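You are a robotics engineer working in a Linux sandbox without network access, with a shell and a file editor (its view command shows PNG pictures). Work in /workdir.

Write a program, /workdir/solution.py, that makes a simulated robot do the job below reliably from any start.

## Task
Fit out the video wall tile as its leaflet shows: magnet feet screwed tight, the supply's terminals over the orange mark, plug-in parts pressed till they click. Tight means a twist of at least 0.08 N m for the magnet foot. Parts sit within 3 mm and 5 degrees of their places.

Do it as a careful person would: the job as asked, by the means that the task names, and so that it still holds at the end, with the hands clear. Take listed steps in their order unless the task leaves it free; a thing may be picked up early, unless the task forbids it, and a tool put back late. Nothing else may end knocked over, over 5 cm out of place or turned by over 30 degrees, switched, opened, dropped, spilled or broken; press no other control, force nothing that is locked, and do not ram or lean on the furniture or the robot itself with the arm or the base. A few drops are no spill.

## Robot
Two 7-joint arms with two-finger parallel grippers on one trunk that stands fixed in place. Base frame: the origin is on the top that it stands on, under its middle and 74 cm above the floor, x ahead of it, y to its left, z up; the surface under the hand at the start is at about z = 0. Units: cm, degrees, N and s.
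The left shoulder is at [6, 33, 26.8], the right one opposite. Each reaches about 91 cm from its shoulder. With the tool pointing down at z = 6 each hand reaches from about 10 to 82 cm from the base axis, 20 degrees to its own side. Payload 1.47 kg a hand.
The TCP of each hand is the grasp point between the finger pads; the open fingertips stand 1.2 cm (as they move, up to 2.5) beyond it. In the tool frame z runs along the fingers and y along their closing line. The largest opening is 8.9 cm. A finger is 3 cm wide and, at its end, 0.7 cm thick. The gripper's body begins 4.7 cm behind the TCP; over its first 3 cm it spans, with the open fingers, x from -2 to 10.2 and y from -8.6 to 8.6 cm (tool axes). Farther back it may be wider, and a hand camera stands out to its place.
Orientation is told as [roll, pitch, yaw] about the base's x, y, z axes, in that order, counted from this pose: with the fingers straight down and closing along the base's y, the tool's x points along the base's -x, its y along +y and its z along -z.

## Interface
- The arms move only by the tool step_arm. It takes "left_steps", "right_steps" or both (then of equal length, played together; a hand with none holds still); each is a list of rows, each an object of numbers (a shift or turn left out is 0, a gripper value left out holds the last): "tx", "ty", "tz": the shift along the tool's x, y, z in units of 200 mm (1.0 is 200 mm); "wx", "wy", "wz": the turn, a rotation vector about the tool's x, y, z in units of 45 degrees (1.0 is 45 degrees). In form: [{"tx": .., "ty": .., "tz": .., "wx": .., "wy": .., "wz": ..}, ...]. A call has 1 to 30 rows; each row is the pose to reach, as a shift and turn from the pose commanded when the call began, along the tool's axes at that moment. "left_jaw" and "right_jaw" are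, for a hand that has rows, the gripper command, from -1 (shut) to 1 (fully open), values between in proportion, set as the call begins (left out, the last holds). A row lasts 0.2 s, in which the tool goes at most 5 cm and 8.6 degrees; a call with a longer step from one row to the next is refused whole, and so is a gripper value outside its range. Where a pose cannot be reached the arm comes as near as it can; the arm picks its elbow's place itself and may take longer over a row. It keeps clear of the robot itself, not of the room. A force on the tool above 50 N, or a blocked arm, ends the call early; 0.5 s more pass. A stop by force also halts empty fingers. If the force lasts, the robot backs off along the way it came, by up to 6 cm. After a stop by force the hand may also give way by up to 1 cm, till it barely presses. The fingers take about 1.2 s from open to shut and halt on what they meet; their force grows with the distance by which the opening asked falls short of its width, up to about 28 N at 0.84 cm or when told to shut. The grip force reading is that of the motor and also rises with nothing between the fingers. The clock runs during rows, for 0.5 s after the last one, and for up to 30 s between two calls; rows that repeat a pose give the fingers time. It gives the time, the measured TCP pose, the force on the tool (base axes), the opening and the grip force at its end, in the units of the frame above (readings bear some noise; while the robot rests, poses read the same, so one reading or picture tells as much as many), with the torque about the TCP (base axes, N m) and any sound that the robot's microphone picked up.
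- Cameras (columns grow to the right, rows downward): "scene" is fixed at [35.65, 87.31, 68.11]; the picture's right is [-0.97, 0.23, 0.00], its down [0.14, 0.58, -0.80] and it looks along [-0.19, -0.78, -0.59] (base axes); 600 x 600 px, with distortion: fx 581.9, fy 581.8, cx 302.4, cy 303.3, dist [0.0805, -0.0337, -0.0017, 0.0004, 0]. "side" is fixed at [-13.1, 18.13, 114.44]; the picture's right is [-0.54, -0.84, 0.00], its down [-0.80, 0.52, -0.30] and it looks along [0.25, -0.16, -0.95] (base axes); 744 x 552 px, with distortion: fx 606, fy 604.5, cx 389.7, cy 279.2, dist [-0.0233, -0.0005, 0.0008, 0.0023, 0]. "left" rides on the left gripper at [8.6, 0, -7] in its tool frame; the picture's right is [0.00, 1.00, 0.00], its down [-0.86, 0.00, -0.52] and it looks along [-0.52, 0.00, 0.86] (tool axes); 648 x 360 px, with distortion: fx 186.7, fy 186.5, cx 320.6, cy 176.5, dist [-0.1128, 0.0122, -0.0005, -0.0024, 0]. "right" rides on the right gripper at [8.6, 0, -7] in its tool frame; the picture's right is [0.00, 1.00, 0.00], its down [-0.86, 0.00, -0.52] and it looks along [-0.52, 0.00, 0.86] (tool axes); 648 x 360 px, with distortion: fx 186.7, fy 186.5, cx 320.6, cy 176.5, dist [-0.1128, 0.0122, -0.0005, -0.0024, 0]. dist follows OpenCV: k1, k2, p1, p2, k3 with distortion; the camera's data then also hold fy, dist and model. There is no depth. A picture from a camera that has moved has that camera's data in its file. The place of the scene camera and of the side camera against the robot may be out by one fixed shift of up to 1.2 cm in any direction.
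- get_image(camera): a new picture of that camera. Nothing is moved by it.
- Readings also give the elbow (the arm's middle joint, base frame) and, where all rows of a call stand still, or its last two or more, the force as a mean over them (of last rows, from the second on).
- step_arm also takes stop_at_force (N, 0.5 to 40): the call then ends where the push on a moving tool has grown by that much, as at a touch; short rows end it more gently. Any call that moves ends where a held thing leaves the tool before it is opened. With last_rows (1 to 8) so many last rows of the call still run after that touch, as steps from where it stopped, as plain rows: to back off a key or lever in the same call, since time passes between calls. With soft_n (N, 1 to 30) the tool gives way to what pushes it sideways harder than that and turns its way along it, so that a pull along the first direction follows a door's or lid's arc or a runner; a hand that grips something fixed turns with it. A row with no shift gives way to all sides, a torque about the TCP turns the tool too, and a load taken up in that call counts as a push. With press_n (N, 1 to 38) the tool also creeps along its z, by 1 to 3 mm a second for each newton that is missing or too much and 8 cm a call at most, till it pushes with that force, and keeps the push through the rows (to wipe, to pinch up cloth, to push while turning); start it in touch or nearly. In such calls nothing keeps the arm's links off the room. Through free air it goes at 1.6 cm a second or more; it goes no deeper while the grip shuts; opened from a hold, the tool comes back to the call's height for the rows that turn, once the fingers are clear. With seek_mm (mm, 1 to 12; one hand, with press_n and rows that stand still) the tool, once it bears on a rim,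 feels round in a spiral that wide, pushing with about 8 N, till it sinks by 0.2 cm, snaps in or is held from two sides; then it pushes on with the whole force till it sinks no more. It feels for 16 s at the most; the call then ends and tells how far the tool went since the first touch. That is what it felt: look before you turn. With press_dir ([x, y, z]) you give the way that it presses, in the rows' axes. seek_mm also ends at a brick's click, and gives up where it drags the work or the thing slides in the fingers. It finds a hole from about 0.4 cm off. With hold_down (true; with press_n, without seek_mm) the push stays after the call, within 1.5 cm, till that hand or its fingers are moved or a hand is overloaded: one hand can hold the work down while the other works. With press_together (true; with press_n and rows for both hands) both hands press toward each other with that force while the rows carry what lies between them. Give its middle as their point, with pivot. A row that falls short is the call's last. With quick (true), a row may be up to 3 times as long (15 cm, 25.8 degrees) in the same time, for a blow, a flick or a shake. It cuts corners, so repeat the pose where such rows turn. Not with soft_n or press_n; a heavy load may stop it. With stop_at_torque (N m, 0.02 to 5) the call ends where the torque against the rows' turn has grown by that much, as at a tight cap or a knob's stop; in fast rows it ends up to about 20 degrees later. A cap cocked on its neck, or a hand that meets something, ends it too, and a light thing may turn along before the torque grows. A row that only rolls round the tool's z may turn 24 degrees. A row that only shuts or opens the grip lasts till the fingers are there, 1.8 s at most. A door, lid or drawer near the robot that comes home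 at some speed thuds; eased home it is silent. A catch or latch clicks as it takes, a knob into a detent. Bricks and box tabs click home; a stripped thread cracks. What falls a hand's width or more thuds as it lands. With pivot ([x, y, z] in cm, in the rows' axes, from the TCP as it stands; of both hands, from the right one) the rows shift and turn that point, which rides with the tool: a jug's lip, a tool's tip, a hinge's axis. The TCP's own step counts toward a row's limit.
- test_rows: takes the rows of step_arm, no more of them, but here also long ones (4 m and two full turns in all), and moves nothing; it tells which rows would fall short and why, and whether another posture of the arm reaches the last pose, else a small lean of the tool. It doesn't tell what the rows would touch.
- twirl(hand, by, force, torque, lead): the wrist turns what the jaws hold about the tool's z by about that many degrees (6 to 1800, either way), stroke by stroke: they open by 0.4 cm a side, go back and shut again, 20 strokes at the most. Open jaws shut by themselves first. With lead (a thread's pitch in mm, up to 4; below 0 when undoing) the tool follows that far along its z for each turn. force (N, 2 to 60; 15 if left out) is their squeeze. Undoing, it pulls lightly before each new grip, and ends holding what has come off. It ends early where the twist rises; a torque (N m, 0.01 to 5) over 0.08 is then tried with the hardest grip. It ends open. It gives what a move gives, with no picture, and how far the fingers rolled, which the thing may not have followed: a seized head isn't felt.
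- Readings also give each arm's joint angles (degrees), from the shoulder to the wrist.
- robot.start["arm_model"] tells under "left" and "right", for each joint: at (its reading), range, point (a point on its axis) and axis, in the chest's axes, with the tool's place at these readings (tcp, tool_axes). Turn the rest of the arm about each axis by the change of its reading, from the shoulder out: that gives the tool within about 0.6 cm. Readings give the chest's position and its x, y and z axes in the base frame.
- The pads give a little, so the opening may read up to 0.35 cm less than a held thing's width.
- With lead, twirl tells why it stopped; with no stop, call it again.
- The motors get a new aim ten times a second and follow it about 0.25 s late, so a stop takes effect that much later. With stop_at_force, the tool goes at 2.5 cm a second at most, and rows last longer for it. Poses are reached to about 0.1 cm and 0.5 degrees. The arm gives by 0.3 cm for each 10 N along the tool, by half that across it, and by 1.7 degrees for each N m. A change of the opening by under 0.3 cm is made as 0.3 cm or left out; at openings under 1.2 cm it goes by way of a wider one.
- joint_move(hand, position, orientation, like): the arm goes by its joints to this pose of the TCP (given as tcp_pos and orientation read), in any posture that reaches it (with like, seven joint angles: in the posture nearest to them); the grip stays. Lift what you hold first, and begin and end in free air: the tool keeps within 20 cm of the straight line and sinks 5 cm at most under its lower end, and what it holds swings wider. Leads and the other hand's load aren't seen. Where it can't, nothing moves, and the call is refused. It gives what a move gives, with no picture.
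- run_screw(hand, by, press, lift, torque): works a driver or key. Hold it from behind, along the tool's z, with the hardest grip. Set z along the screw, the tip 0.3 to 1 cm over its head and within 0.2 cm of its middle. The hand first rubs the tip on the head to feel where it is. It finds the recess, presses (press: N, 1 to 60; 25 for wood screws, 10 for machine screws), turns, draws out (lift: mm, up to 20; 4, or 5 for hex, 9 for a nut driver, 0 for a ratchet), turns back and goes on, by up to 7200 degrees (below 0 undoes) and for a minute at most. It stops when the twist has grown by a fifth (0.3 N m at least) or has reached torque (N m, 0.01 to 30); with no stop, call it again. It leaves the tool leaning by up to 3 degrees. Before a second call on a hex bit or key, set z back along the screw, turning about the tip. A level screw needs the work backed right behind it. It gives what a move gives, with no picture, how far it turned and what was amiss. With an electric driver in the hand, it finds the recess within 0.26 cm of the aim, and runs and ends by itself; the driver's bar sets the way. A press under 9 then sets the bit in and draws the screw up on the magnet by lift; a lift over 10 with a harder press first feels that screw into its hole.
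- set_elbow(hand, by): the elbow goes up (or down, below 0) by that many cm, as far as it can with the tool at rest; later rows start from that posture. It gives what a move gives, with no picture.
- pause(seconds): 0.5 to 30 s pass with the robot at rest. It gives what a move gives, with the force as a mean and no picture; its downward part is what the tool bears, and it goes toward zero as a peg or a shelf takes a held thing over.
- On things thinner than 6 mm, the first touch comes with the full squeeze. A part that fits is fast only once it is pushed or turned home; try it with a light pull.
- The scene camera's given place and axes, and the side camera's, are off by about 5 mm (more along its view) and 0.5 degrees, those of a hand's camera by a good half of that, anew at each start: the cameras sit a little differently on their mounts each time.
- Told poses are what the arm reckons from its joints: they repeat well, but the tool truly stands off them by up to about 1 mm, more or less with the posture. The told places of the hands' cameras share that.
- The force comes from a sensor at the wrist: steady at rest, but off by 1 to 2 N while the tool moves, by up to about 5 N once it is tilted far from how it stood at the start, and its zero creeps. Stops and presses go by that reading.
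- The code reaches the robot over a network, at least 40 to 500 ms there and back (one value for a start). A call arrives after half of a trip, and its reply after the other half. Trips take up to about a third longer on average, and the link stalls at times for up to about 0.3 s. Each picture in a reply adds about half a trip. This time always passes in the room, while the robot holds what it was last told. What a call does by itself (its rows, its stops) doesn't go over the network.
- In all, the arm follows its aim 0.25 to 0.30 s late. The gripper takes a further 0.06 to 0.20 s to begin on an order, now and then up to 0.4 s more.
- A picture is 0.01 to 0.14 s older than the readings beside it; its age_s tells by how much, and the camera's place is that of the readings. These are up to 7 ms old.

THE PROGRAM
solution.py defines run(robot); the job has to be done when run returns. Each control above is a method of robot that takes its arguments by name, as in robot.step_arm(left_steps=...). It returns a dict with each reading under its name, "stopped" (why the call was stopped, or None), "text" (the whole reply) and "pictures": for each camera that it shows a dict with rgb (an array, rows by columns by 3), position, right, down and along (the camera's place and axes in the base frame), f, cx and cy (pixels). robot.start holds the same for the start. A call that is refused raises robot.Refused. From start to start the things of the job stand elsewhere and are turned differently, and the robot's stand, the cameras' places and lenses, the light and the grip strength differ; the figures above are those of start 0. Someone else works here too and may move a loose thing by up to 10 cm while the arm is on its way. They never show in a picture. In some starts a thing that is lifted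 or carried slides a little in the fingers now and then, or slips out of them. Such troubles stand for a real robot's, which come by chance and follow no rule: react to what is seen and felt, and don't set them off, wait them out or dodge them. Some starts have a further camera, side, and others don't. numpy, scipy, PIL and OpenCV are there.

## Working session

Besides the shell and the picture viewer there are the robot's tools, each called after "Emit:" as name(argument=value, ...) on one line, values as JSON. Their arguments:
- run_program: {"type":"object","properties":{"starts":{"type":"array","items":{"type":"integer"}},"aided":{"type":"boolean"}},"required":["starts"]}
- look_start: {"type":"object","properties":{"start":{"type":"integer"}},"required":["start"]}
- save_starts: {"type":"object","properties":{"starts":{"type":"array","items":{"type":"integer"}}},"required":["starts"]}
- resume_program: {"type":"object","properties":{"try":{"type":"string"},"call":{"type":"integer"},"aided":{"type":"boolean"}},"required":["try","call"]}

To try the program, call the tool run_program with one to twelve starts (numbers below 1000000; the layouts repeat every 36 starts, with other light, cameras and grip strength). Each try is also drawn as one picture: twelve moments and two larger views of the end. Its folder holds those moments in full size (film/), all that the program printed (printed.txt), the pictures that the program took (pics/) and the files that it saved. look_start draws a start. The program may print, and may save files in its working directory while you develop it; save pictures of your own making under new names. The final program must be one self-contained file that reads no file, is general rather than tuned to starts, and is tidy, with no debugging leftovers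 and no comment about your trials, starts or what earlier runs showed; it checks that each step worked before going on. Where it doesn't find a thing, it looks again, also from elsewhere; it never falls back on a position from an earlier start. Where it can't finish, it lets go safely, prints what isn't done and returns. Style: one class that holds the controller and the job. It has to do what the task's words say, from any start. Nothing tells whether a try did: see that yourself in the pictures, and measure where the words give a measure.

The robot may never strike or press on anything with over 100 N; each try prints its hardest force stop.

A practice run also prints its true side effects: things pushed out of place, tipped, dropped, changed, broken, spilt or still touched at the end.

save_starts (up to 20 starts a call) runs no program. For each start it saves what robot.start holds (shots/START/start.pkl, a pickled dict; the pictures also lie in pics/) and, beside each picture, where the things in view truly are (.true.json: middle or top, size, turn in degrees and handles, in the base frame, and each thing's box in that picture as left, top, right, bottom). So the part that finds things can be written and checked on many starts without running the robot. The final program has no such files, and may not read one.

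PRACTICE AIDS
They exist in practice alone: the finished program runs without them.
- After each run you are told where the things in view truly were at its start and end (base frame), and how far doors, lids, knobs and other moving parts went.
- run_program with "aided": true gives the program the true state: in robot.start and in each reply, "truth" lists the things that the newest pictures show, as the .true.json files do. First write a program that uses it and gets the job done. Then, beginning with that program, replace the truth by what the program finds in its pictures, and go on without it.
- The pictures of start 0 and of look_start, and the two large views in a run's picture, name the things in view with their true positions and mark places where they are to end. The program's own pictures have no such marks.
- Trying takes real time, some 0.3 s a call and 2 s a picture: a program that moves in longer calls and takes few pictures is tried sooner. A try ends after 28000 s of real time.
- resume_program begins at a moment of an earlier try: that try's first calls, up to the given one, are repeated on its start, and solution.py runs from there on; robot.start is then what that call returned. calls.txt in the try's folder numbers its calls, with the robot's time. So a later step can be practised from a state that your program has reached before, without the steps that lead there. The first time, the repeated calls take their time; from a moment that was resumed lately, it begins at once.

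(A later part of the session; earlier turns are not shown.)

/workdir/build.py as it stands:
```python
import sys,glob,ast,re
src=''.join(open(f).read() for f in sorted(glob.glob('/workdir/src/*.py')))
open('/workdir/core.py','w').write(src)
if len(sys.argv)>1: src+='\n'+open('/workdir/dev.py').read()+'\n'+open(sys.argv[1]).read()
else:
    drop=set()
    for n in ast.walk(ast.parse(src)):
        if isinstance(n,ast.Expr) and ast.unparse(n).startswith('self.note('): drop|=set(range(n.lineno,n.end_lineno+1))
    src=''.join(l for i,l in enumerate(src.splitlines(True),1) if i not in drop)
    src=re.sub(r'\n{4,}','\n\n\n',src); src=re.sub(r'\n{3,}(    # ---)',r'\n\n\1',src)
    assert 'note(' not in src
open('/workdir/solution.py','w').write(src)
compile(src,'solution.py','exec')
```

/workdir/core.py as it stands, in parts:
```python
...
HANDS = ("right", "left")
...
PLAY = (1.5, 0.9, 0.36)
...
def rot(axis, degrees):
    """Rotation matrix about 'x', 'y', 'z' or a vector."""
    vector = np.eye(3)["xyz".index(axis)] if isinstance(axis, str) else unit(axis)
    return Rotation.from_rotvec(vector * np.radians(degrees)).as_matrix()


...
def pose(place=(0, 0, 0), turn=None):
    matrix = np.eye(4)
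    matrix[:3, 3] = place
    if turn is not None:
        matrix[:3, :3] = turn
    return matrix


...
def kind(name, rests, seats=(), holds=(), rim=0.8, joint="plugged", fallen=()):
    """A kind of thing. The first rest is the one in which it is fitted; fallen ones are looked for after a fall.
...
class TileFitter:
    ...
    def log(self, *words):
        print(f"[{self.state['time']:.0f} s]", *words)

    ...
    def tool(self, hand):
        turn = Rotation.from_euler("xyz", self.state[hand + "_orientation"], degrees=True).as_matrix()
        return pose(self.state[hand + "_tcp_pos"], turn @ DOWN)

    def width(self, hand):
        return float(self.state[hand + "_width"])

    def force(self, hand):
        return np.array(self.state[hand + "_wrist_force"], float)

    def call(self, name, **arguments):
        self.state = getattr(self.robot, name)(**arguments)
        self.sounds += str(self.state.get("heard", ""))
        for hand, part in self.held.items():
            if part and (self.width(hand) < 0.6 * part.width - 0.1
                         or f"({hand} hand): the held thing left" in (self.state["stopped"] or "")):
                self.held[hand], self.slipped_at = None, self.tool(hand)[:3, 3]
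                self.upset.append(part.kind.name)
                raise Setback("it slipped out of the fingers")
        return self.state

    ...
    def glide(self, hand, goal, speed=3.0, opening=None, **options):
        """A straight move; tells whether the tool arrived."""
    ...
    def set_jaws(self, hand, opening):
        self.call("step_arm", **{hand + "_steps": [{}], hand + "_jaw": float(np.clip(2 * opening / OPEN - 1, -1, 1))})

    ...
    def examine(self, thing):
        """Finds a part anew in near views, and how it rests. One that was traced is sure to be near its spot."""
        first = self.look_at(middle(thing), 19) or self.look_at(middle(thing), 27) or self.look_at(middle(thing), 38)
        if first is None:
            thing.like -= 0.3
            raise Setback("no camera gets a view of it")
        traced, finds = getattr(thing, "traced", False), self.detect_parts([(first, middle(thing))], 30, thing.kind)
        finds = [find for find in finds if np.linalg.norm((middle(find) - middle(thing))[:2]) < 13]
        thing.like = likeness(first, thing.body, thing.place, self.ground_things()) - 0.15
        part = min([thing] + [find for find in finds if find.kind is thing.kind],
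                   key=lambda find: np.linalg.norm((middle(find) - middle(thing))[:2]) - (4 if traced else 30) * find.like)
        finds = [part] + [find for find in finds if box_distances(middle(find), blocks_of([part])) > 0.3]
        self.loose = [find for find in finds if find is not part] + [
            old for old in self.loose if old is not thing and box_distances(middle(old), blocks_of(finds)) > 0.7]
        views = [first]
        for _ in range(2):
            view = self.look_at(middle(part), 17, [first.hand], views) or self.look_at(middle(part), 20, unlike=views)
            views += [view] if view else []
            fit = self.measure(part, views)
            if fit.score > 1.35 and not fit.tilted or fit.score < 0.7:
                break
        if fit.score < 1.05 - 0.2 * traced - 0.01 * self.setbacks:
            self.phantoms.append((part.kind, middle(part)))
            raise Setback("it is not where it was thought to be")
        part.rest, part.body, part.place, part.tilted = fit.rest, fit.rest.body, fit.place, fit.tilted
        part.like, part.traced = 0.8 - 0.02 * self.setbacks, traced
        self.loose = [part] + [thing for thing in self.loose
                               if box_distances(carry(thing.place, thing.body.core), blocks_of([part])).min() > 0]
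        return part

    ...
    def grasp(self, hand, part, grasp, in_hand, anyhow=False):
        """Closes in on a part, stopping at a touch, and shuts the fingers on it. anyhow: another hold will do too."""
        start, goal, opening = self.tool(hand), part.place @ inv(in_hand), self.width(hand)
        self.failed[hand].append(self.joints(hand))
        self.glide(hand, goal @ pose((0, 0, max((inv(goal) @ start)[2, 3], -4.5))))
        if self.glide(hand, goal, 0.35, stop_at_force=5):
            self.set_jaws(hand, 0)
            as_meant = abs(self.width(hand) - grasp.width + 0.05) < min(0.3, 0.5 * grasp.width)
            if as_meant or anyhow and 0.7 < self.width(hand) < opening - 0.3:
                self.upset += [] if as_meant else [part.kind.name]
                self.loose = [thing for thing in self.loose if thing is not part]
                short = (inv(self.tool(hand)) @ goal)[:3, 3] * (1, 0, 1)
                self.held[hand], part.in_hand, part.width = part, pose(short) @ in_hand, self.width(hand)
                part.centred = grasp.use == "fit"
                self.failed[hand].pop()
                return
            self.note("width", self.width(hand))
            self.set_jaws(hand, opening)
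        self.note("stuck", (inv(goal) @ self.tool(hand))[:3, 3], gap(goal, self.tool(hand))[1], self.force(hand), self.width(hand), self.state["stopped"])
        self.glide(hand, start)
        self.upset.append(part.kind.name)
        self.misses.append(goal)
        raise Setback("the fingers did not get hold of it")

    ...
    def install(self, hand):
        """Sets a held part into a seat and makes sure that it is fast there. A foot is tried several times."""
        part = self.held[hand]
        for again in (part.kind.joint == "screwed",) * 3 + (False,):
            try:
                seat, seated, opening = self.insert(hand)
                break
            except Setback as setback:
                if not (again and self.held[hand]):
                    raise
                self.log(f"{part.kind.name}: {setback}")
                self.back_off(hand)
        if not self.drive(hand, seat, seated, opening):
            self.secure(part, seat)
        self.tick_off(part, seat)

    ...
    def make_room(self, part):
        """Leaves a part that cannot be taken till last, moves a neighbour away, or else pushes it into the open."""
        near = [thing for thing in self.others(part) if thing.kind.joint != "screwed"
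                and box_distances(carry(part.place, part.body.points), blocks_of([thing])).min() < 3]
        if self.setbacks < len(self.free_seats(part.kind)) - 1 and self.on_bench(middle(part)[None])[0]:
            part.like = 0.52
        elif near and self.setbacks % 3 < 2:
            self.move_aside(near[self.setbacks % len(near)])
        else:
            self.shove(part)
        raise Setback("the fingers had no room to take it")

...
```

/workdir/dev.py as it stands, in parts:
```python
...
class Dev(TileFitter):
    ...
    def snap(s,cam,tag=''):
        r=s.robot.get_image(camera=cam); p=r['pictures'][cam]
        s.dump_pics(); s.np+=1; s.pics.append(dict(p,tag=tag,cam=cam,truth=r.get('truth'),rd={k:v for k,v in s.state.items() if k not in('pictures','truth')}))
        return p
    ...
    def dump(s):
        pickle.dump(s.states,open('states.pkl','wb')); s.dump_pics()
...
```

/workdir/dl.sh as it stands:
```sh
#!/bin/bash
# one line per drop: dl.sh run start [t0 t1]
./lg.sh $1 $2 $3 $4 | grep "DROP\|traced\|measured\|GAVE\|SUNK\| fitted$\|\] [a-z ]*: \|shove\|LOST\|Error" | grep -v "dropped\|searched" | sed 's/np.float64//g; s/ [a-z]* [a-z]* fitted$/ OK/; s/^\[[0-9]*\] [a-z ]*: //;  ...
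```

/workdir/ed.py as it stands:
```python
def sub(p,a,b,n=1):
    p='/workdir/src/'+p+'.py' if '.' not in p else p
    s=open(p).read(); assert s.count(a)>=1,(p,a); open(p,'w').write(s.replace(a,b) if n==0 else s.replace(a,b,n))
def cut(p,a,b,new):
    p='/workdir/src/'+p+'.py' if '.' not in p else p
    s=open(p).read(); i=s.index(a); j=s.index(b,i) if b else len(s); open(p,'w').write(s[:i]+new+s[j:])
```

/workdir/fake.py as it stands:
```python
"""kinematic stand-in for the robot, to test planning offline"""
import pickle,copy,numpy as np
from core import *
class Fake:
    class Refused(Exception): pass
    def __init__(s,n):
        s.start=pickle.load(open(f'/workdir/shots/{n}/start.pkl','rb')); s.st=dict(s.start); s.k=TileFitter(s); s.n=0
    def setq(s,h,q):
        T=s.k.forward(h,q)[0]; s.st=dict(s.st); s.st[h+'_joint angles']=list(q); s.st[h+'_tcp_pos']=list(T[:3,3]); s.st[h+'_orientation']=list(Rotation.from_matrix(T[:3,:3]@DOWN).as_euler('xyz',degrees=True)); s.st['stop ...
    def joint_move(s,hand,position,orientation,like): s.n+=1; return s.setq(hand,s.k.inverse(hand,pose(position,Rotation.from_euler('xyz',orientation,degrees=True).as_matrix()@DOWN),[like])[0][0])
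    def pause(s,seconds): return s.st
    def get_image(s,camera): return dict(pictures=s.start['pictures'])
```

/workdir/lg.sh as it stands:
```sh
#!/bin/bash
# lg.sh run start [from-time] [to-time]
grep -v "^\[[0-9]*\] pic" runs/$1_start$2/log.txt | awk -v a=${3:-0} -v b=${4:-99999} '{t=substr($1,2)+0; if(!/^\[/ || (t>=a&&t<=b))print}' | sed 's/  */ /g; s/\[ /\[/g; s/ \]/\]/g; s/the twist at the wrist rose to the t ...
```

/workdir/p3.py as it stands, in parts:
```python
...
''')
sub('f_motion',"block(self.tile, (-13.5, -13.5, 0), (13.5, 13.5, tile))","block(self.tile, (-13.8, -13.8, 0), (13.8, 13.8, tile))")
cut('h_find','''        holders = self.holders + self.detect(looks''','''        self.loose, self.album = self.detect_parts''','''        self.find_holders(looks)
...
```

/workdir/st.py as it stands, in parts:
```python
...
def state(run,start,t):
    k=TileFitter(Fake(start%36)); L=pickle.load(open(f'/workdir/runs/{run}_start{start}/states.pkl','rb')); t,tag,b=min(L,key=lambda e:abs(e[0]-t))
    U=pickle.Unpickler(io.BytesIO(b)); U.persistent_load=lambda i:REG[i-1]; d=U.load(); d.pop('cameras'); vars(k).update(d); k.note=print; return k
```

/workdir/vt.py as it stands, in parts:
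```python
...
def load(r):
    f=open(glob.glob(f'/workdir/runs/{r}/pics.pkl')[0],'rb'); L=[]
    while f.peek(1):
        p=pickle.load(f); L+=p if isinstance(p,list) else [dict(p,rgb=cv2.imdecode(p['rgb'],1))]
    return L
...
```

```bash
cd /workdir; ls runs | tail -3; for s in 131 132 133 134 135 136 137 138 139 140 141 142; do echo -n "$s: "; grep -c LOST runs/053_start$s/log.txt | tr '\n' ' '; grep -A1 LOST runs/053_start$s/log.txt | grep slipped | sed 's/: it slipped out of the fingers//' | tr '\n' ' '; echo; done; CAP=900 ./dl.sh 053 135 | tail -3; CAP=1500 ./dl.sh 053 142 | tail -3
```

```text
053_start140
053_start141
053_start142
131: 2 [660] magnet foot [2487] power inlet 
132: 1 [986] magnet foot 
133: 0 
134: 5 [1245] hub board [1396] receiving card [1717] hub cover [2156] power inlet [2603] locating pin 
135: 1 [1471] magnet foot 
136: 2 [1485] power inlet [1924] side lock 
137: 0 
138: 2 [591] magnet foot [1770] side lock 
139: 3 [974] hub board [2011] side lock [2412] locating pin 
140: 0 
141: 0 
142: 1 [544] magnet foot 
[98]m0[16.4 -5.4 1.1]1.7|gone|[136]m0[23.1 18.5 1.1]1.72|[352] foot fitted|[366]m0[46.7 17.3 1.1]1.71|[565] foot fitted|[579]m2[8.9 -6.0 1.1]1.49|[659]m2[44.0 -18. 1.1]1.3 179.78|[905] foot fitted|[921]m0[6.7 23.0 1.1]1.62|it does not go into its socket|it has slid in the fingers|it is not in its seat|[1240]m1[26.5 -9.5 2.8]1.03|[1249]m1[26.7 -9.2 3.1]0.7 T60.58|NT|[1270]m1[53.8 21.0 0.7]0.4 T49.22|NT|[1286]m1[31.9 -19.1 0.9]0.88|[1293]m1[31.9 -19.1 0.9]0.87|NT|[1307]m1[25.8 5.5 1.6]0.49|NT|traced [26.2 -6.7 3.4 1.3] [29.5 12.4 3.6 0.4]|[1426]m1[26.8 -6.3 3.3]1.45
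[1471] LOST in step_arm [array([-32.62, -49.47, 38.7]), array([26.6 , -7.44, 6.6])] stopped in row 7 (left han|SLIP|traced [29.5 12.4 3.6 0.4] [28.2 9.3 5.9 0.3]|noview|[1608]m1[44.5 14.0 3.9]0.65|NT|noview|[1707]m3[1.5 -5.2 0.9]0.43|NT|[1718]m1[2.8 -3.4 0.9]0.62|NT|[1734]m1[25.9 -9.3 3.1]0.9 T60.02|[1741]m1[26.3 -9.8 3.1]0.77|NT|[1761]m3[50.3 22.1 0.9]0.6 T79.44|NT|[1774]m1[47.4 32.8 2.0]0.53|NT|traced [29.5 12.4 3.5 0.4] [7.2 23.6 1. 0.4]|[1891]m1[53.8 20.6 0.7]0.6 T91.9|NT|[1910]m3[9.0 -24.3 2.6]0.5 T82.01|NT|[1924]m1[34.3 12.7 5.6]0.28|NT|noview|[1940]m0[29.3 12.5 2.5]0.3 T15.76|NT|[2041]m3[37.3 27.8 3.7]0.5 T50.55|NT|[2053]m3[37.2 23.5 2.9]0.5 T70.53|NT|noview|[2071]m1[10.6 -23.5 2.0]0.8 T95.96|[2082]m1[10.9 -23.4 1.5]0.6 T94.34|NT|[2098]m0[26.5 -9.2 3.4]0.84|[2108]m1[26.7 -9.4 2.8]0.87|[2108] shove left drag [-0. -8. 0.] -10.5 [0. 0. -1.]|[2137] shoved [0.0 -0.0 -0.5]|noroom|traced

[94]m0[37.0 33.4 1.1]1.67|[307] foot fitted|[317]m0[9.9 7.0 1.1]1.69|[518] foot fitted|[527]m0[36.1 7.4 1.1]1.65
[544] LOST in step_arm [array([36.12, 8.59, 5.0]), array([23.02, 62.41, 38.8])] stopped in row 7 (right hand):|SLIP|traced [24.7 -19.1 6.1 0.5] [28.1 -16.8 6. 0.4]|[628]m0[52.6 21.2 1.1]1.52|[841] foot fitted|[855]m3[25.6 -19.6 2.7]0.5 T29.31|NT|[870]m3[14.2 -20.3 2.9]0.7 T71.49|[878]m0[13.7 -20.1 1.6]0.6 T4.2|NT|[892]m1[27.9 -17.0 4.3]0.27|NT|[908]m0[30.9 -13.3 2.4]0.36|NT|[922]m2[26.0 -4.1 1.8]0.5 T171.5|NT|traced [28. -0.6 5.7 0.4] [38.9 34. 1. 0.4]|[1032]m1[28.3 -0.4 0.9]|NT|[1048]m3[39.3 34.0 0.9]0.06|NT|[1058]m3[33.2 25.9 0.9]0.39|NT|[1068]m3[40.2 26.1 1.7]0.4 T83.18|NT|[1080]m3[26.1 27.2 1.0]0.6 T82.62|NT|[1159]m1[46.3 -19.3 2.8]0.93|[1168]m1[46.8 -19.3 2.9]0.87|NT|[1187]m1[34.6 -50.5 0.9]1.0 T83.03|[1192]m1[34.6 -50.5 0.8]0.9 T85.35|[1205]m0[37.3 -47.1 0.8]1.26|[1212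]m0[37.3 -47.1 0.8]1.24|noroom|[1270]m1[28.3 4.1 4.2]0.47|NT|[1288]m1[18.2 -41.2 2.1]1.06|[1295]m1[18.2 -41.2 2.2]0.81|NT|[1312]m3[18.0 -39.0 1.7]0.7 T80.19|[1320]m3[18.5 -39.8 1.1]0.5 T98.44|NT|traced [52.5 -28. 1.2 1.3] [53.7 12.7 1. 1.2]|[1418]m3[52.2 -28.5 0.9]0.49|NT|[1435]m3[53.6 12.6 1.1]0.3 T74.52|NT|[1449]m1[42.8 -44.3 0.9]0.01|NT|[1460]m1[50.5 -51.4 1.0]0.85|[1467]m1[50.4 -51.9 0.9]0.68|NT|[1480]m1[70.7 11.4 0.9]0.95|[1480]m1[70.7 11.4 0.9]0.95|NOPUSH|[1565]m3[17.6 -39.2 0.8]0.5 T69.77|NT|[1578]m1[46.3 -19.4 2.8]0.74|[1587]m1[46.2 -19.1 2.9]0.76|NT|[1606]m1[26.3 -40.1 3.2]0.96|[1614]m1[26.1 -39.9 2.0]0.89|nohold|[1650]m3[17.7 15.2 0.8]0.7 T80.23|NT|[1662]m3[34.7 19.4 1.0]0.5 T49.02|NT|traced [11.
```

```bash
cd /workdir && ./lg.sh 053 135 915 1245 | cut -c1-150 | grep -v probe | head -50; ./lg.sh 053 135 915 1245 | grep -c probe;  ./lg.sh 053 135 1420 1475 | cut -c1-200; echo; ./lg.sh 053 142 520 620
```

```text
[921] measured 0 [6.7 23.08 1.15] [1.62 1.62 1.01] 0.0
[941] take left move 1.96 3.46 [0.18 0.] 0.6 4.86
[969] TRUE left [-0.06 -0.09 0.07] tilt 1 0.25
[969] in hand [-0.08 -0.02] -6.84 0.29 0.29
[975] rim 0.09
[1061] foot: it does not go into its socket
[1072] TRUE left [0.05 -0.04 0.08] tilt 1 0.3
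[1072] in hand [0.04 -0.02] 3.23 0.33 0.48
[1078] rim -0.05
[1133] foot: it has slid in the fingers
[1144] TRUE left [0.6 -0.08 0.33] tilt 4 0.29
[1144] in hand [0.06 -0.] -1.81 0.18 0.19
[1149] rim 0.55
[1211] at [0. 0. 0.53]
[1226] top left -0.44
[1228] foot: it is not in its seat
[1228] -- foot
[1240] measured 1 [26.53 -9.52 2.87] [1.03 0.86 0.85] 90.0
33
[1426] measured 1 [26.88 -6.35 3.31] [1.45 1.44 1.43] 90.0
[1462] take left move 2.3 3.2 [0.11 5.52] 0.34 5.97
[1471] LOST in step_arm [array([-32.62, -49.47, 38.78]), array([26.6 , -7.44, 6.66])] stopped in row 7 (left hand): the held thing left the tool; the commanded pose is no
[1471] foot: it slipped out of the fingers
[1474] -- foot

[527] measured 0 [36.13 7.41 1.17] [1.65 1.64 0.91] 0.0
[534] take right fit 1.96 3.46 [0.03 0.] 0.74 0.0
[544] LOST in step_arm [array([36.12, 8.59, 5.07]), array([23.02, 62.41, 38.8])] stopped in row 7 (right hand): the held thing left the tool; the commanded pose is now th
[544] foot: it slipped out of the fingers
[546] -- foot
[612] traced [24.7 -19.1 6.1 0.53] [28.1 -16.8 6. 0.45]
[612] foot: it had to be searched for
[612] -- foot
```

```bash
cd /workdir && cat t47.py | head -40; cat st.py
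```

```text
from st import *
import vt
def some(run,s,ts):
    def ld(r):
        f=open(f'/workdir/runs/{r}/pics.pkl','rb'); L=[]
        while f.peek(1):
            p=pickle.load(f)
            if any(a<=p['rd']['time']<=b for a,b in ts) and 'tile' in p: L.append(dict(p,rgb=cv2.imdecode(p['rgb'],1)))
        return L
    vt.load=ld; return views(run,s)[1]
if __name__=='__main__':
  ims=[]
  for run,s,t,t0,t1 in eval(sys.argv[1]):
    k=state(run,s,t)
    for v in some(run,s,[(t0,t1)]):
        im=v.rgb[:,:,::-1].copy()
        for h in k.holders+[p for p in k.loose if p.like>.5]+[Record(body=LEAFLET_STAND,place=k.leaflet)]:
            for p in project(v,carry(h.place,h.body.points[::2])): cv2.circle(im,tuple(np.int32(p.clip(-9,999))),0,(0,0,255),-1)
        ims.append(label(cv2.resize(im[:330,130:520],None,fx=1.25,fy=1.25),f"{s} {v.rd['time']:.0f} {v.tag}"))
  save(ims,4)
from vt import *
from fake import Fake
import io
REG=[o for k in PARTS+HOLDERS for o in [k,k.body,*k.rests,*k.fallen,*[r.body for r in k.rests+k.fallen],*k.seats,*k.grasps]]
def state(run,start,t):
    k=TileFitter(Fake(start%36)); L=pickle.load(open(f'/workdir/runs/{run}_start{start}/states.pkl','rb')); t,tag,b=min(L,key=lambda e:abs(e[0]-t))
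    U=pickle.Unpickler(io.BytesIO(b)); U.persistent_load=lambda i:REG[i-1]; d=U.load(); d.pop('cameras'); vars(k).update(d); k.note=print; return k
```

```bash
cd /workdir && cat > t60.py <<'E'
import pickle,sys,numpy as np
np.set_printoptions(precision=1,suppress=True)
run,s,name,t0,t1=sys.argv[1:6]
f=open(f'runs/{run}_start{s}/pics.pkl','rb'); seen=set()
while f.peek(1):
    p=pickle.load(f); t=p['rd']['time']
    if float(t0)<=t<=float(t1):
        for x in p['truth'] or []:
            if name in x['name']:
                k=tuple(np.round(np.array(x['centre'])*2))
                if k not in seen: seen.add(k); print(f'{t:.0f}',p['tag'],np.array(x['centre']),x['tilt'])
E
python3 t60.py 053 142 foot 520 1700 | head -20; echo; python3 t60.py 053 135 foot 1225 2300 | head -20; grep -n " 54[0-9]\.[0-9] s" runs/053_start142/calls.txt
```

```text
523 examine [36.2  7.3  1.2] 0
523 examine [52.7 21.2  1.2] 0
523 examine [ 26.4 -19.1   3.9] 0
523 examine [26.3  1.1  3.9] 0
551 see_again [35.6  7.3 -1.5] 0
558 see_again [35.6  6.8 -1.4] 1
562 see_again [35.4  6.7 -1.5] 1
573 see_again [36.5  5.7 -1.5] 0
582 see_again [37.8  4.5 -1.5] 0
592 see_again [39.   3.2 -1.5] 0
596 see_again [39.5  2.5 -1.5] 0
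602 see_again [40.   1.7 -1.5] 0
607 see_again [40.5  0.9 -1.5] 0
612 see_again [40.9  0.1 -1.5] 0
621 examine [39.9 -1.4 -1.1] 3
628 examine [38.8 -2.8 -1.1] 3
650 take [37.5 -7.7 -1.1] 3
678 sight [ 40.3 -13.8  -1.1] 3
678 sight [46.6  1.3  7.4] 2
850 examine [55.6 -2.8 -1.3] 0

1233 examine [46.6 -9.1  3.9] 0
1233 examine [26.4 11.   3.9] 0
1233 examine [46.6 11.1  3.9] 0
1233 examine [26.9 -6.4  3.4] 90
1491 see_again [23.5 64.  35.7] 87
1502 see_again [-34.1  49.7  35.8] 89
1524 see_again [-34.2  49.7  35.7] 89
1559 see_again [15.1 84.6  1. ] 90
159:159 541.4 s step_arm
160:160 543.7 s step_arm
161:161 546.3 s step_arm
162:162 548.1 s joint_move
```

```bash
cd /workdir && sed -n 146,163p runs/053_start142/calls.txt | tr '\n' ';'; cat job5.py | head -30; python3 - <<'E'
import pickle
for s,t0,t1 in ((135,1460,1530),(142,530,565)):
  f=open(f'runs/053_start{s}/pics.pkl','rb')
  while f.peek(1):
    p=pickle.load(f); r=p['rd']
    if t0<=r['time']<=t1: print(s,r['time'],p['tag'],r['left_width'],r['left_gripper_force'],r['right_width'],r['right_gripper_force'])
E
for s in 131 132 138; do grep -B3 -A0 LOST runs/053_start$s/log.txt | grep -v "pic" | cut -c1-150 | head -3; done
```

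```text
146 522.8 s pause;147 522.8 s get_image;148 525.9 s joint_move;149 527.0 s pause;150 527.1 s get_image;151 531.2 s step_arm;152 532.6 s joint_move;153 532.7 s test_rows;154 533.8 s pause;155 533.9 s get_image;156 534.8 s step_arm;157 538.1 s step_arm;158 539.5 s step_arm;159 541.4 s step_arm;160 543.7 s step_arm;161 546.3 s step_arm;162 548.1 s joint_move;163 550.2 s step_arm;class T(Dev):
    n=0
    def install(s,h,seat):
        part=s.held[h]; R=s.R; made=part.kind; part.rest=made.rests[0]; part.body=made.body
        for place in s.free_places(part):
            ways=s.ways_down(h,place)
            if ways: break
        way=ways[0]; s.reach(way,place)
        tilt=(4,8,12)[s.n%3]; s.n+=1; up=R.uniform(.8,5.5); c=pose(carry(place,made.body.middle)); a=R.uniform(0,6.28)
        s.glide(h,pose((0,0,up))@c@pose(turn=rot((np.cos(a),np.sin(a),0),tilt))@inv(c)@place@way.pose,1)
        P=s.tool(h)@part.in_hand; c=carry(P,part.body.middle); s.held[h]=None
        s.set_jaws(h,part.width+1.5); s.call('pause',seconds=1.5); s.glide(h,pose((0,0,6))@s.tool(h)); s.set_jaws(h,OPEN); s.snap(h,'drop')
        old=[middle(x) for x in s.loose if x.kind is made and x.like>.5]
        T=[t for t in s.pics[-1]['truth'] or [] if t['name']==made.name and not any(np.linalg.norm(o-t['centre'])<.9 for o in old)]
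        t=min(T,key=lambda t:np.linalg.norm((t['centre']-c)[:2]),default=None)
        s.log('DROP tilt',tilt,'fall %.1f'%(c[2]-1.15),'->',t and '%.1f z %.1f t%d'%(np.linalg.norm((t['centre']-c)[:2]),t['centre'][2],t['tilt']))
        s.upset.append(made.name)
        if t and t['centre'][2]>.5: part.place=pose(np.array(t['centre'])-(0,0,1.15)); part.like=2; part.traced=True; s.loose.append(part)
    def run(s):
        s.R=np.random.default_rng(int(abs(s.state['left_tcp_pos'][0]*1000+s.cameras['left'].optics['focal'][0]*100)))
        s.find_tile(); s.survey(SPOTS); made=PARTS[0]
        for i in range(40):
            try:
                s.recover(); s.setbacks=0; s.failed={h:[] for h in HANDS}; s.advance(made)
            except (Setback,s.robot.Refused) as e: s.log(made.name+':',e)
            if s.n>=24: break
def run(robot):
    s=T(robot)
    try: s.run()
    except Exception:
135 1462.3 take 3.2 0.0 8.89 0.0
135 1491.1 see_again 1.66 28.3 8.89 0.1
135 1502.0 see_again 1.58 27.6 8.89 0.0
135 1513.2 see_again 1.58 28.2 8.89 0.1
135 1524.3 see_again 1.58 27.5 8.89 0.0
135 1529.8 see_again 1.58 27.4 8.89 0.0
142 533.8 take 8.88 0.0 3.48 0.0
142 551.3 see_again 8.88 0.0 8.88 0.0
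142 557.6 see_again 8.88 0.1 8.88 0.0
142 562.1 see_again 8.88 0.1 8.88 0.0
[636] measured 1 [ 15.87 -15.79   0.98] [1.36 1.24 1.07]  90.0
[643] take left give 1.96 3.46 [0.04 0.64] 0.7 0.0
[660]   LOST in joint_move [array([-32.67, -49.47,  38.75]), array([ 18.89, -12.96,   6.99])] stopped (left hand): the held thing left the tool; the c
[955] measured 1 [16.27 -6.31  0.98] [1.4  1.23 1.21]  90.0
[970] take left give 1.96 3.46 [0.22 1.25] 0.72 0.15
[986]   LOST in joint_move [array([ 22.98, -62.49,  38.75]), array([ 20.38, -10.94,   7.56])] stopped (left hand): the held thing left the tool; the c
[571] measured 0 [36.94 -0.96  1.15] [1.54 1.3  0.94]  0.0
[580] take right fit 1.96 3.46 [0.1 0. ] 0.82 0.0
[591]   LOST in step_arm [array([36.79,  0.17,  4.98]), array([23.05, 62.43, 38.76])] stopped in row 7 (right hand): the held thing left the tool; the
```

```bash
cd /workdir && cat > job6.py <<'E'
OPENING,LEAN=0,18
def run(robot):
    s=Dev(robot); h='right'; T=s.tool(h); c=np.array([36.15,7.35,0])
    def show(tag):
        s.snap(h,tag); t=min([t for t in s.pics[-1]['truth'] or [] if 'foot' in t['name']],key=lambda t:np.linalg.norm(t['centre']-c),default=None)
        s.log(tag,'%.1f'%s.state['time'],s.tool(h)[:3,3],s.width(h),s.state[h+'_gripper_force'],s.force(h),t and (t['centre'],t['tilt']),(s.state['stopped'] or '')[:40])
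    s.set_jaws(h,OPENING); show('shut')
    L=pose(c+(0,0,.2))@pose(turn=rot('x',-LEAN))@pose(-c)@T
    s.glide(h,L,.2,stop_at_force=8); show('lean')
    for i in range(1,9):
        s.glide(h,pose((0,0,.3*i))@L,.3); show('up')
    s.dump()
E
python3 build.py job6.py
```

```text
(no output)
```

Emit:
resume_program(try="053_start142", call=157, aided=true)

```text
start 142: the program ran to its end; ended at 550 s after 22 calls; force stops 0; side effects: none; picture: runs/054_start142/film.png
truly, at the start (base frame, cm): power supply middle [16.7, -47.1, 1.5], turned -94.0 degrees; hub cover middle [40.4, -31.4, 1.5], turned 175.0 degrees; magnet foot middle [36.2, 7.3, 1.2], turned -86.0 degrees; magnet foot middle [52.7, 21.2, 1.2], turned 95.0 degrees; magnet foot middle [37.1, 33.3, 1.2], turned 160.0 degrees; magnet foot middle [9.9, 7.1, 1.2], turned 150.0 degrees; locating pin middle [8.8, 18.2, 0.7], turned -7.0 degrees; locating pin middle [35.5, 16.6, 0.7], turned 46.0 degrees; side lock middle [44.8, 29.8, 0.8], turned 149.0 degrees; side lock middle [18.4, -0.3, 0.8], turned 138.0 degrees; power inlet middle [13.6, -20.3, 1.4], turned 125.0 degrees; power outlet middle [26.1, -40.0, 1.4], turned -124.0 degrees; carrying handle middle [24.8, 32.0, 0.7], turned 180.0 degrees; hub board middle [37.3, -47.2, 0.9], turned 40.0 degrees; receiving card middle [51.5, -52.3, 0.8], turned -65.0 degrees; tile leaflet middle [62.4, -9.0, 13.3], turned -90.0 degrees
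truly, at the end (base frame, cm): power supply middle [16.7, -47.1, 1.5], turned -94.0 degrees; hub cover middle [40.4, -31.4, 1.5], turned 175.0 degrees; magnet foot middle [35.7, 9.0, 1.0], turned -165.0 degrees; magnet foot middle [52.7, 21.2, 1.2], turned 95.0 degrees; magnet foot middle [26.4, -19.1, 3.9], turned -144.0 degrees; magnet foot middle [26.3, 1.1, 3.9], turned -99.0 degrees; locating pin middle [8.8, 18.2, 0.7], turned -7.0 degrees; locating pin middle [35.5, 16.6, 0.7], turned 46.0 degrees; side lock middle [44.8, 29.8, 0.8], turned 149.0 degrees; side lock middle [18.4, -0.3, 0.8], turned 138.0 degrees; power inlet middle [13.6, -20.3, 1.4], turned 125.0 degrees; power outlet middle [26.1, -40.0, 1.4], turned -124.0 degrees; carrying handle middle [24.8, 32.0, 0.7], turned 180.0 degrees; hub board middle [37.3, -47.2, 0.9], turned 40.0 degrees; receiving card middle [51.5, -52.3, 0.8], turned -65.0 degrees; lock holder middle [43.5, 18.0, 0.7], turned -90.0 degrees
```

```bash
cd /workdir && ./lg.sh 054 142
```

```text
[540] shut 539.8 [36.12 7.38 3.61] 1.96 27.9 [0.1 -0.3 0.9] ([36.2, 7.3, 1.2], 1) 
[542] lean 541.8 [36.14 8.48 3.69] 1.96 27.7 [0.2 -0.3 0.7] ([36.2, 7.6, 1.4], 18) 
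[543] up 542.8 [36.09 8.56 3.86] 1.96 27.8 [0.2 -0.3 0.] ([36.1, 7.7, 1.6], 18) 
[544] up 544.1 [36.21 8.5 4.23] 1.96 27.6 [0.4 -0.2 0.2] ([36.2, 7.7, 1.9], 18) 
[545] up 545.1 [36.09 8.45 4.53] 1.96 27.8 [-0.2 0. 0.3] ([36.1, 7.7, 2.2], 18) 
[546] up 546.1 [36.1 8.56 4.72] 1.96 0.2 [0. -0.5 0.3] ([36.0, 8.1, 1.0], 39) 
[547] > step_arm r tcp [36.09 8.58 4.8] F [0.2 -0.2 0.6] mean None M [0.05 0.02 0.] w 0.0 | stopped in row 1 (right hand): the held thing left the tool 
[547] up 546.7 [36.09 8.58 4.8] 0.0 22.9 [0.2 -0.2 0.6] ([35.7, 9.0, 1.0], 90) stopped in row 1 (right hand): the held 
[548] up 548.1 [36.09 8.52 5.46] 0.0 23.2 [0.2 -0.3 0.7] ([35.7, 9.0, 1.0], 90) 
[549] up 549.1 [36.12 8.5 5.62] 0.0 22.2 [0.2 -0.2 0.5] ([35.7, 9.0, 1.0], 90) 
[550] up 550.3 [36.21 8.52 6.06] 0.0 22.5 [0.3 -0.1 0.3] ([35.7, 9.0, 1.0], 90) 
```

```bash
cd /workdir && cat > job6.py <<'E'
def run(robot):
    s=Dev.__new__(Dev); s.robot=robot; s.state=robot.start; s.held=dict.fromkeys(HANDS); s.sounds=''; s.pics=[]; s.np=0
    h='right'; T=s.tool(h); c=np.array([36.15,7.35,0]); V=eval(open('/workdir/variant.txt').read())
    def show(tag):
        s.snap(h,tag); t=min([t for t in s.pics[-1]['truth'] or [] if 'foot' in t['name']],key=lambda t:np.linalg.norm(t['centre']-c),default=None)
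        s.log(tag,'%.1f'%s.state['time'],s.tool(h)[:3,3],s.width(h),s.state[h+'_gripper_force'],t and (t['centre'],t['tilt']),(s.state['stopped'] or '')[:40])
    s.log(T[:3,:3].T)
    s.glide(h,pose((0,0,1.3))@T,.2,stop_at_force=8,**V); show('up')
    for i in range(3): s.call('pause',seconds=.5); show('wait')
    s.glide(h,s.tool(h)@pose((0,0,-2)),.5); show('back')
E
echo "{}" > variant.txt; python3 build.py job6.py
```

```text
(no output)
```

Emit:
resume_program(try="053_start142", call=159, aided=true)

```text
start 142: the program ran to its end; ended at 549 s after 10 calls; force stops 0; side effects: tile magnet is still touched; picture: runs/055_start142/film.png
truly, at the start (base frame, cm): power supply middle [16.7, -47.1, 1.5], turned -94.0 degrees; hub cover middle [40.4, -31.4, 1.5], turned 175.0 degrees; magnet foot middle [36.2, 7.3, 1.2], turned -86.0 degrees; magnet foot middle [52.7, 21.2, 1.2], turned 95.0 degrees; magnet foot middle [37.1, 33.3, 1.2], turned 160.0 degrees; magnet foot middle [9.9, 7.1, 1.2], turned 150.0 degrees; locating pin middle [8.8, 18.2, 0.7], turned -7.0 degrees; locating pin middle [35.5, 16.6, 0.7], turned 46.0 degrees; side lock middle [44.8, 29.8, 0.8], turned 149.0 degrees; side lock middle [18.4, -0.3, 0.8], turned 138.0 degrees; power inlet middle [13.6, -20.3, 1.4], turned 125.0 degrees; power outlet middle [26.1, -40.0, 1.4], turned -124.0 degrees; carrying handle middle [24.8, 32.0, 0.7], turned 180.0 degrees; hub board middle [37.3, -47.2, 0.9], turned 40.0 degrees; receiving card middle [51.5, -52.3, 0.8], turned -65.0 degrees; tile leaflet middle [62.4, -9.0, 13.3], turned -90.0 degrees
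truly, at the end (base frame, cm): power supply middle [16.7, -47.1, 1.5], turned -94.0 degrees; hub cover middle [40.4, -31.4, 1.5], turned 175.0 degrees; magnet foot middle [36.1, 8.3, 4.5], turned -86.0 degrees; magnet foot middle [52.7, 21.2, 1.2], turned 95.0 degrees; magnet foot middle [26.4, -19.1, 3.9], turned -144.0 degrees; magnet foot middle [26.3, 1.1, 3.9], turned -99.0 degrees; locating pin middle [8.8, 18.2, 0.7], turned -7.0 degrees; locating pin middle [35.5, 16.6, 0.7], turned 46.0 degrees; side lock middle [44.8, 29.8, 0.8], turned 149.0 degrees; side lock middle [18.4, -0.3, 0.8], turned 138.0 degrees; power inlet middle [13.6, -20.3, 1.4], turned 125.0 degrees; power outlet middle [26.1, -40.0, 1.4], turned -124.0 degrees; carrying handle middle [24.8, 32.0, 0.7], turned 180.0 degrees; hub board middle [37.3, -47.2, 0.9], turned 40.0 degrees; receiving card middle [51.5, -52.3, 0.8], turned -65.0 degrees; lock holder middle [43.5, 18.0, 0.7], turned -90.0 degrees
```

```bash
cd /workdir && ./lg.sh 055 142
```

```text
[541] [[-0.26 0.92 -0.29]
 [0.97 0.25 -0.08]
 [-0. -0.31 -0.95]]
[543] up 543.4 [36.12 8.49 4.93] 1.96 28.1 ([36.1, 7.7, 2.5], 18) 
[545] wait 544.7 [36.13 8.47 4.99] 1.96 27.8 ([36.1, 7.7, 2.6], 18) 
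[546] wait 545.9 [36.13 8.47 4.99] 1.96 27.8 ([36.1, 7.6, 2.6], 18) 
[547] wait 547.2 [36.13 8.47 4.99] 1.96 27.8 ([36.1, 7.6, 2.6], 18) 
[549] back 548.8 [36.08 9.2 6.9] 1.96 27.7 ([36.1, 8.3, 4.5], 17) 
```

```bash
cd /workdir && python3 - <<'E'
from ed import *
sub('f_motion','''            if part and (self.width(hand) < 0.6 * part.width - 0.1
                         or f"({hand} hand): the held thing left" in (self.state["stopped"] or "")):
                self.held[hand], self.slipped_at = None, self.tool(hand)[:3, 3]
                self.upset.append(part.kind.name)
''','''            if part and (self.width(hand) < max(0.6 * part.width - 0.1, part.asked + 0.1)
                         or f"({hand} hand): the held thing left" in (self.state["stopped"] or "")):
                self.held[hand], self.slipped_at = None, self.tool(hand)[:3, 3]
                self.upset.append(part.kind.name)
                # It may still dangle from the fingertips, and must not be carried off.
                self.set_jaws(hand, part.width + PLAY[2])
''')
sub('j_hand','''                part.centred = grasp.use == "fit"
                self.failed[hand].pop()
''','''                part.centred, part.asked = grasp.use == "fit", 0
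                self.failed[hand].pop()
                if part.kind.joint == "screwed" and part.width > 1.7:
                    # Fingers that shut all the way would pinch a slipping foot by its rim and shoot it off.
                    part.asked = part.width - 0.35
                    self.set_jaws(hand, part.asked)
''')
sub('k_fit','''A foot is tried several times."""''','''A well-held foot is tried several times."""''')
sub('k_fit','''                if not (again and self.held[hand]):''','''                if not (again and self.held[hand] and part.centred):''')
E
for s in 131 132 133 134 136 137 138 139 140 141; do echo "== $s"; ./lg.sh 053 $s | grep "\] [a-z ]*: \|LOST\|refused\|no travel\|shove\|tight [0-9]" | sed 's/it is not where it was thought to be/NT/; s/it had to be searched for/search/; s/it slipped out of the fingers/SLIP/; s/the fingers did not get hold of it/nohold/; s/the fingers had no room to take it/noroom/; s/  *LOST in \([a-z_]*\) .*/ L/; s/ refused \([a-z]*\) \(\[[^]]*\]\).*/ ref \1\2/; s/no travel \([a-z]*\) \([A-Za-z]*\).*/notravel \1 \2/' | grep -v " L$" | tr '\n' '|' | cut -c1-520; echo; done
```

```text
== 131
[321] foot: it is no longer where it was|[660] foot: SLIP|[678] foot: search|[846] foot: it does not go into its socket|[1136] ref right[25.55 -38.28 14.15]|[1136] ref right[36.96 -38.31 13.06]|[1347] foot: it is caught|[1518] foot: it is caught|[1691] foot: it is caught|[1864] foot: it is caught|[2324] power supply: it does not meet its socket|[2487] power inlet: SLIP|[2500] power inlet: search|[2610] ref right[49.13 -44.31 11.84]|

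== 132
[118] foot: nohold|[557] ref right[18.56 30.07 9.64]|[559] ref right[18.56 30.07 9.64]|[561] ref right[18.56 30.07 9.64]|[562] ref right[18.56 30.07 9.64]|[562] notravel right True|[562] foot: there is no free way for the arm|[923] foot: nohold|[986] foot: SLIP|[1007] foot: search|[1735] ref left[49.35 -2.22 9.76]|

== 133
[577] foot: it is no longer where it was|[592] ref right[21.39 37.17 8.82]|[595] ref right[21.39 37.17 8.82]|[597] ref right[21.39 37.17 8.82]|[598] ref right[21.39 37.17 8.82]|[598] notravel right True|[598] foot: there is no free way for the arm|[614] ref right[21.41 37.21 8.82]|[616] ref right[21.41 37.21 8.82]|[617] ref right[21.41 37.21 8.82]|[617] notravel right True|[617] foot: there is no free way for the arm|[1136] hub board: the arm cannot come down there|[1193] hub board: the arm cannot come down there|[

== 134
[361] foot: it is no longer where it was|[410] foot: it is no longer where it was|[1245] hub board: SLIP|[1261] hub board: search|[1396] receiving card: SLIP|[1441] ref right[22.96 -62.48 38.84]|[1441] ref right[9.53 -68.75 39.01]|[1441] ref right[1.84 -69.66 39.04]|[1444] ref right[9.53 -68.75 39.01]|[1447] ref right[22.96 -62.48 38.84]|[1447] ref right[16.67 -66.3 38.94]|[1450] ref right[22.96 -62.48 38.84]|[1450] notravel right True|[1520] receiving card: search|[1717] hub cover: SLIP|[1786] ref right[22.95 -62.

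== 136
[755] ref left[46.63 20.72 12.15]|[758] ref left[46.26 11.79 12.14]|[827] foot: it has slid in the fingers|[1357] ref left[21.55 -36.87 9.5]|[1360] ref left[21.55 -36.87 9.5]|[1362] ref left[21.55 -36.87 9.5]|[1363] ref left[21.55 -36.87 9.5]|[1363] ref left[21.9 -36.73 9.54]|[1365] ref left[21.55 -36.87 9.5]|[1365] notravel left True|[1365] power supply: there is no free way for the arm|[1485] power inlet: SLIP|[1495] power inlet: search|[1924] side lock: SLIP|[1938] side lock: search|[2388] ref left[25.39 -21.55 

== 137
[134] ref right[33.78 -16.91 6.33]|[1089] foot: it is caught|[1284] foot: it is caught|[1470] foot: it is caught|[1653] foot: it is caught|

== 138
[591] foot: SLIP|[600] foot: search|[847] foot: NT|[923] ref right[43.6 -19.97 8.77]|[926] ref right[43.6 -19.97 8.77]|[1770] side lock: SLIP|[1789] side lock: search|[2035] side lock: it does not meet its socket|

== 139
[974] hub board: SLIP|[1066] hub board: search|[1114] hub board: search|[1299] ref left[21.03 -36.43 9.31]|[1301] ref left[21.03 -36.43 9.31]|[1303] ref left[21.03 -36.43 9.31]|[1304] ref left[21.03 -36.43 9.31]|[1304] notravel left True|[1304] receiving card: there is no free way for the arm|[1352] ref right[50.78 -34.82 10.73]|[1355] ref right[50.78 -34.82 10.73]|[2011] side lock: SLIP|[2016] side lock: search|[2047] side lock: nohold|[2412] locating pin: SLIP|[2418] locating pin: search|

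== 140
[253] foot: it is not in its seat|[276] shove left drag [0. 8. 0.] -11.75 [0. 0. -1.]|[304] shoved [-0.06 0.03 -0.51]|[306] foot: noroom|[328] shove left drag [0. 8. 0.] -10.58 [0. 0. -1.]|[356] shoved [0.09 0.02 -0.52]|[358] foot: noroom|[381] shove left drag [0. 8. 0.] -9.69 [0. 0. -1.]|[411] shoved [0.05 0. -0.4]|[413] foot: noroom|[436] shove right drag [-8. 0. 0.] -9.33 [0. 0. -1.]|[475] shoved [0.01 -0.04 -0.44]|[477] foot: noroom|[501] foot: search|[523] shove left drag [-6.93 -4. 0.] -9.41 [0. 0. -1.]|[565]

== 141
[633] notravel left True|[633] foot: there is no free way for the arm|[638] foot: it is caught|[675] foot: it is no longer where it was|[912] foot: NT|[926] foot: NT|[939] foot: NT|[954] foot: NT|[967] foot: NT|[1074] foot: search|[1086] foot: NT|[1103] foot: NT|[1119] foot: NT|[1133] foot: NT|[1150] foot: NT|[1215] foot: search|[1215] foot: no camera gets a view of it|[1266] shove left push [-0. -8. 0.] -13.6 [0. 0.71 -0.71]|[1315] shoved [-0.05 -1.71 0.35]|[1317] foot: noroom|[1338] shove right push [-8. 0. 0.] -
```

```bash
cd /workdir && grep -h "refused" runs/053_start*/log.txt | sed 's/.*Refused//; s/[0-9.]\+/N/g' | sort | uniq -c | sort -rn | cut -c1-220 | head; grep -h refused runs/053_start132/log.txt | head -2 | cut -c1-260; grep -h refused runs/053_start134/log.txt | head -2 | cut -c1-260; echo; ./lg.sh 053 137 880 1300 | grep -v "pic\|probe" | cut -c1-130 | head -50
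```

```text
     74 ('it found no way there; nothing moved')
[557] refused right [18.56 30.07  9.64] [ 69.6  29.    0.4 102.5  33.1  49.3 -12.3] 150.95 Refused('it found no way there; nothing moved')
[559] refused right [18.56 30.07  9.64] [74.17 35.25  0.2  90.97 16.55 54.18 63.17] 75.47 Refused('it found no way there; nothing moved')
[1441] refused right [ 22.96 -62.48  38.84] [-106.7   -18.2    -1.75  108.75   -0.1    89.2     0.2 ] 45.8 Refused('it found no way there; nothing moved')
[1441] refused right [  9.53 -68.75  39.01] [-106.7   -18.2    -1.75  108.75   -0.1    89.2     0.2 ] 22.9 Refused('it found no way there; nothing moved')

[883] TRUE right [0.01 0.08 0.01] tilt 1 0.22
[883] in hand [0.01 -0.02] 0.69 0.54 0.51
[889] rim -0.03
[928] turned 252.0 the arm has no room for the strokes 
[928] at [-0.07 -0.08 0.58]
[931] > step_arm r tcp [26.36 -39.23 9.98] F [-0.2 -0.4 -0.3] mean None M [0.05 -0.02 0.01] w 3.46 | {'right hand out of reach, ap
[940] top right 0.52
[994] turned 252.0 the arm has no room for the strokes 
[994] at [0.14 0.05 0.43]
[1007] top right 0.48
[1061] turned 252.0 the arm has no room for the strokes 
[1061] at [0.16 0.05 0.4]
[1075] top right 0.44
[1089] foot: it is caught
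[1089] -- foot
[1104] measured 0 [26.3 -39. 4.13] [1.44 1.35 1.23] 0.0
[1124] top right 0.45
[1190] turned 433.0 the arm has no room for the strokes 
[1190] at [0.09 0.06 0.24]
[1193] > step_arm r tcp [26.36 -39.27 9.61] F [-0.3 -0.5 -0.3] mean None M [0.07 -0.04 0.01] w 3.46 | {'right hand out of reach, a
[1203] top right 0.35
[1256] turned 253.0 the arm has no room for the strokes 
[1256] at [0.16 0.07 0.26]
[1259] > step_arm r tcp [26.4 -39.23 8.84] F [-0.3 -0.2 -0.1] mean None M [0.04 -0.04 0.] w 3.49 | {'right hand out of reach, appr
[1269] top right 0.32
[1284] foot: it is caught
[1284] -- foot
[1299] measured 0 [26.32 -39. 4.01] [1.36 1.33 1.29] 0.0
```

```bash
cd /workdir && ./lg.sh 053 137 1300 1900 | grep "turned\|fitted\|caught" | cut -c1-90 | tr '\n' '|'; echo; ./lg.sh 053 131 1130 2000 | grep "turned\|fitted\|caught" | cut -c1-60 | tr '\n' '|'; echo; grep -h "out of reach" runs/053_start137/log.txt | head -2 | cut -c1-420; grep -c "out of reach" runs/053_start*/log.txt | tr '\n' ' '; grep -l "no room for the strokes" runs/0[345]*/log.txt | tr '\n' ' '; python3 - <<'E'
import pickle
for s,t0,t1 in ((137,880,890),(131,1130,1150)):
  f=open(f'runs/053_start{s}/pics.pkl','rb')
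  while f.peek(1):
    p=pickle.load(f); r=p['rd']
    if t0<=r['time']<=t1: print(s,r['time'],p['tag'],p['cam'],r[p['cam']+'_joint angles'],r[p['cam']+'_tcp_pos'],r[p['cam']+'_orientation'])
E
```

```text
[1373] turned 252.0 the arm has no room for the strokes |[1441] turned 253.0 the arm has no room for the strokes |[1470] foot: it is caught|[1558] turned 252.0 the arm has no room for the strokes |[1624] turned 203.0 the arm has no room for the strokes |[1653] foot: it is caught|[1722] turned 1.0 tight |[1736] foot fitted|[1804] hub board fitted|
[1193] turned 254.0 the arm has no room for the strokes |[1254] turned 253.0 the arm has no room for the strokes |[1316] turned 252.0 the arm has no room for the strokes |[1347] foot: it is caught|[1426] turned 163.0 the arm has no room for the strokes |[1488] turned 253.0 the arm has no room for the strokes |[1518] foot: it is caught|[1599] turned 163.0 the arm has no room for the strokes |[1660] turned 252.0 the arm has no room for the strokes |[1691] foot: it is caught|[1771] turned 162.0 the arm has no room for the strokes |[1833] turned 253.0 the arm has no room for the strokes |[1864] foot: it is caught|[1942] turned 109.0 tight |[1957] foot fitted|
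[931]   > step_arm r tcp [ 26.36 -39.23   9.98] F [-0.2 -0.4 -0.3] mean None M [ 0.05 -0.02  0.01] w 3.46 |  {'right hand out of reach, approached as far as the arm can': 'row 3 (row 3: joint 5, 7 at its end (1 is at the shoulder); short by 1.5 cm and 1.0 degrees)'}
[1193]   > step_arm r tcp [ 26.36 -39.27   9.61] F [-0.3 -0.5 -0.3] mean None M [ 0.07 -0.04  0.01] w 3.46 |  {'right hand out of reach, approached as far as the arm can': 'row 3 (row 3: joint 5, 7 at its end (1 is at the shoulder); short by 1.5 cm and 1.0 degrees)'}
runs/053_start131/log.txt:9 runs/053_start132/log.txt:0 runs/053_start133/log.txt:1 runs/053_start134/log.txt:0 runs/053_start135/log.txt:0 runs/053_start136/log.txt:16 runs/053_start137/log.txt:4 runs/053_start138/log.txt:0 runs/053_start139/log.txt:0 runs/053_start140/log.txt:10 runs/053_start141/log.txt:0 runs/053_start142/log.txt:0 runs/035_start42/log.txt runs/035_start81/log.txt runs/045_start121/log.txt runs/053_start131/log.txt runs/053_start137/log.txt 137 883.1 sight right [44.8, -14.4, -52.7, 150.0, 161.8, -40.1, -83.3] [26.28, -39.05, 9.86] [-0.1, 0.2, 90.4]
131 1144.1 sight right [43.7, -13.5, -52.9, 149.7, 163.4, -39.7, -85.0] [26.38, -39.08, 9.76] [-0.1, -0.2, 89.5]
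```

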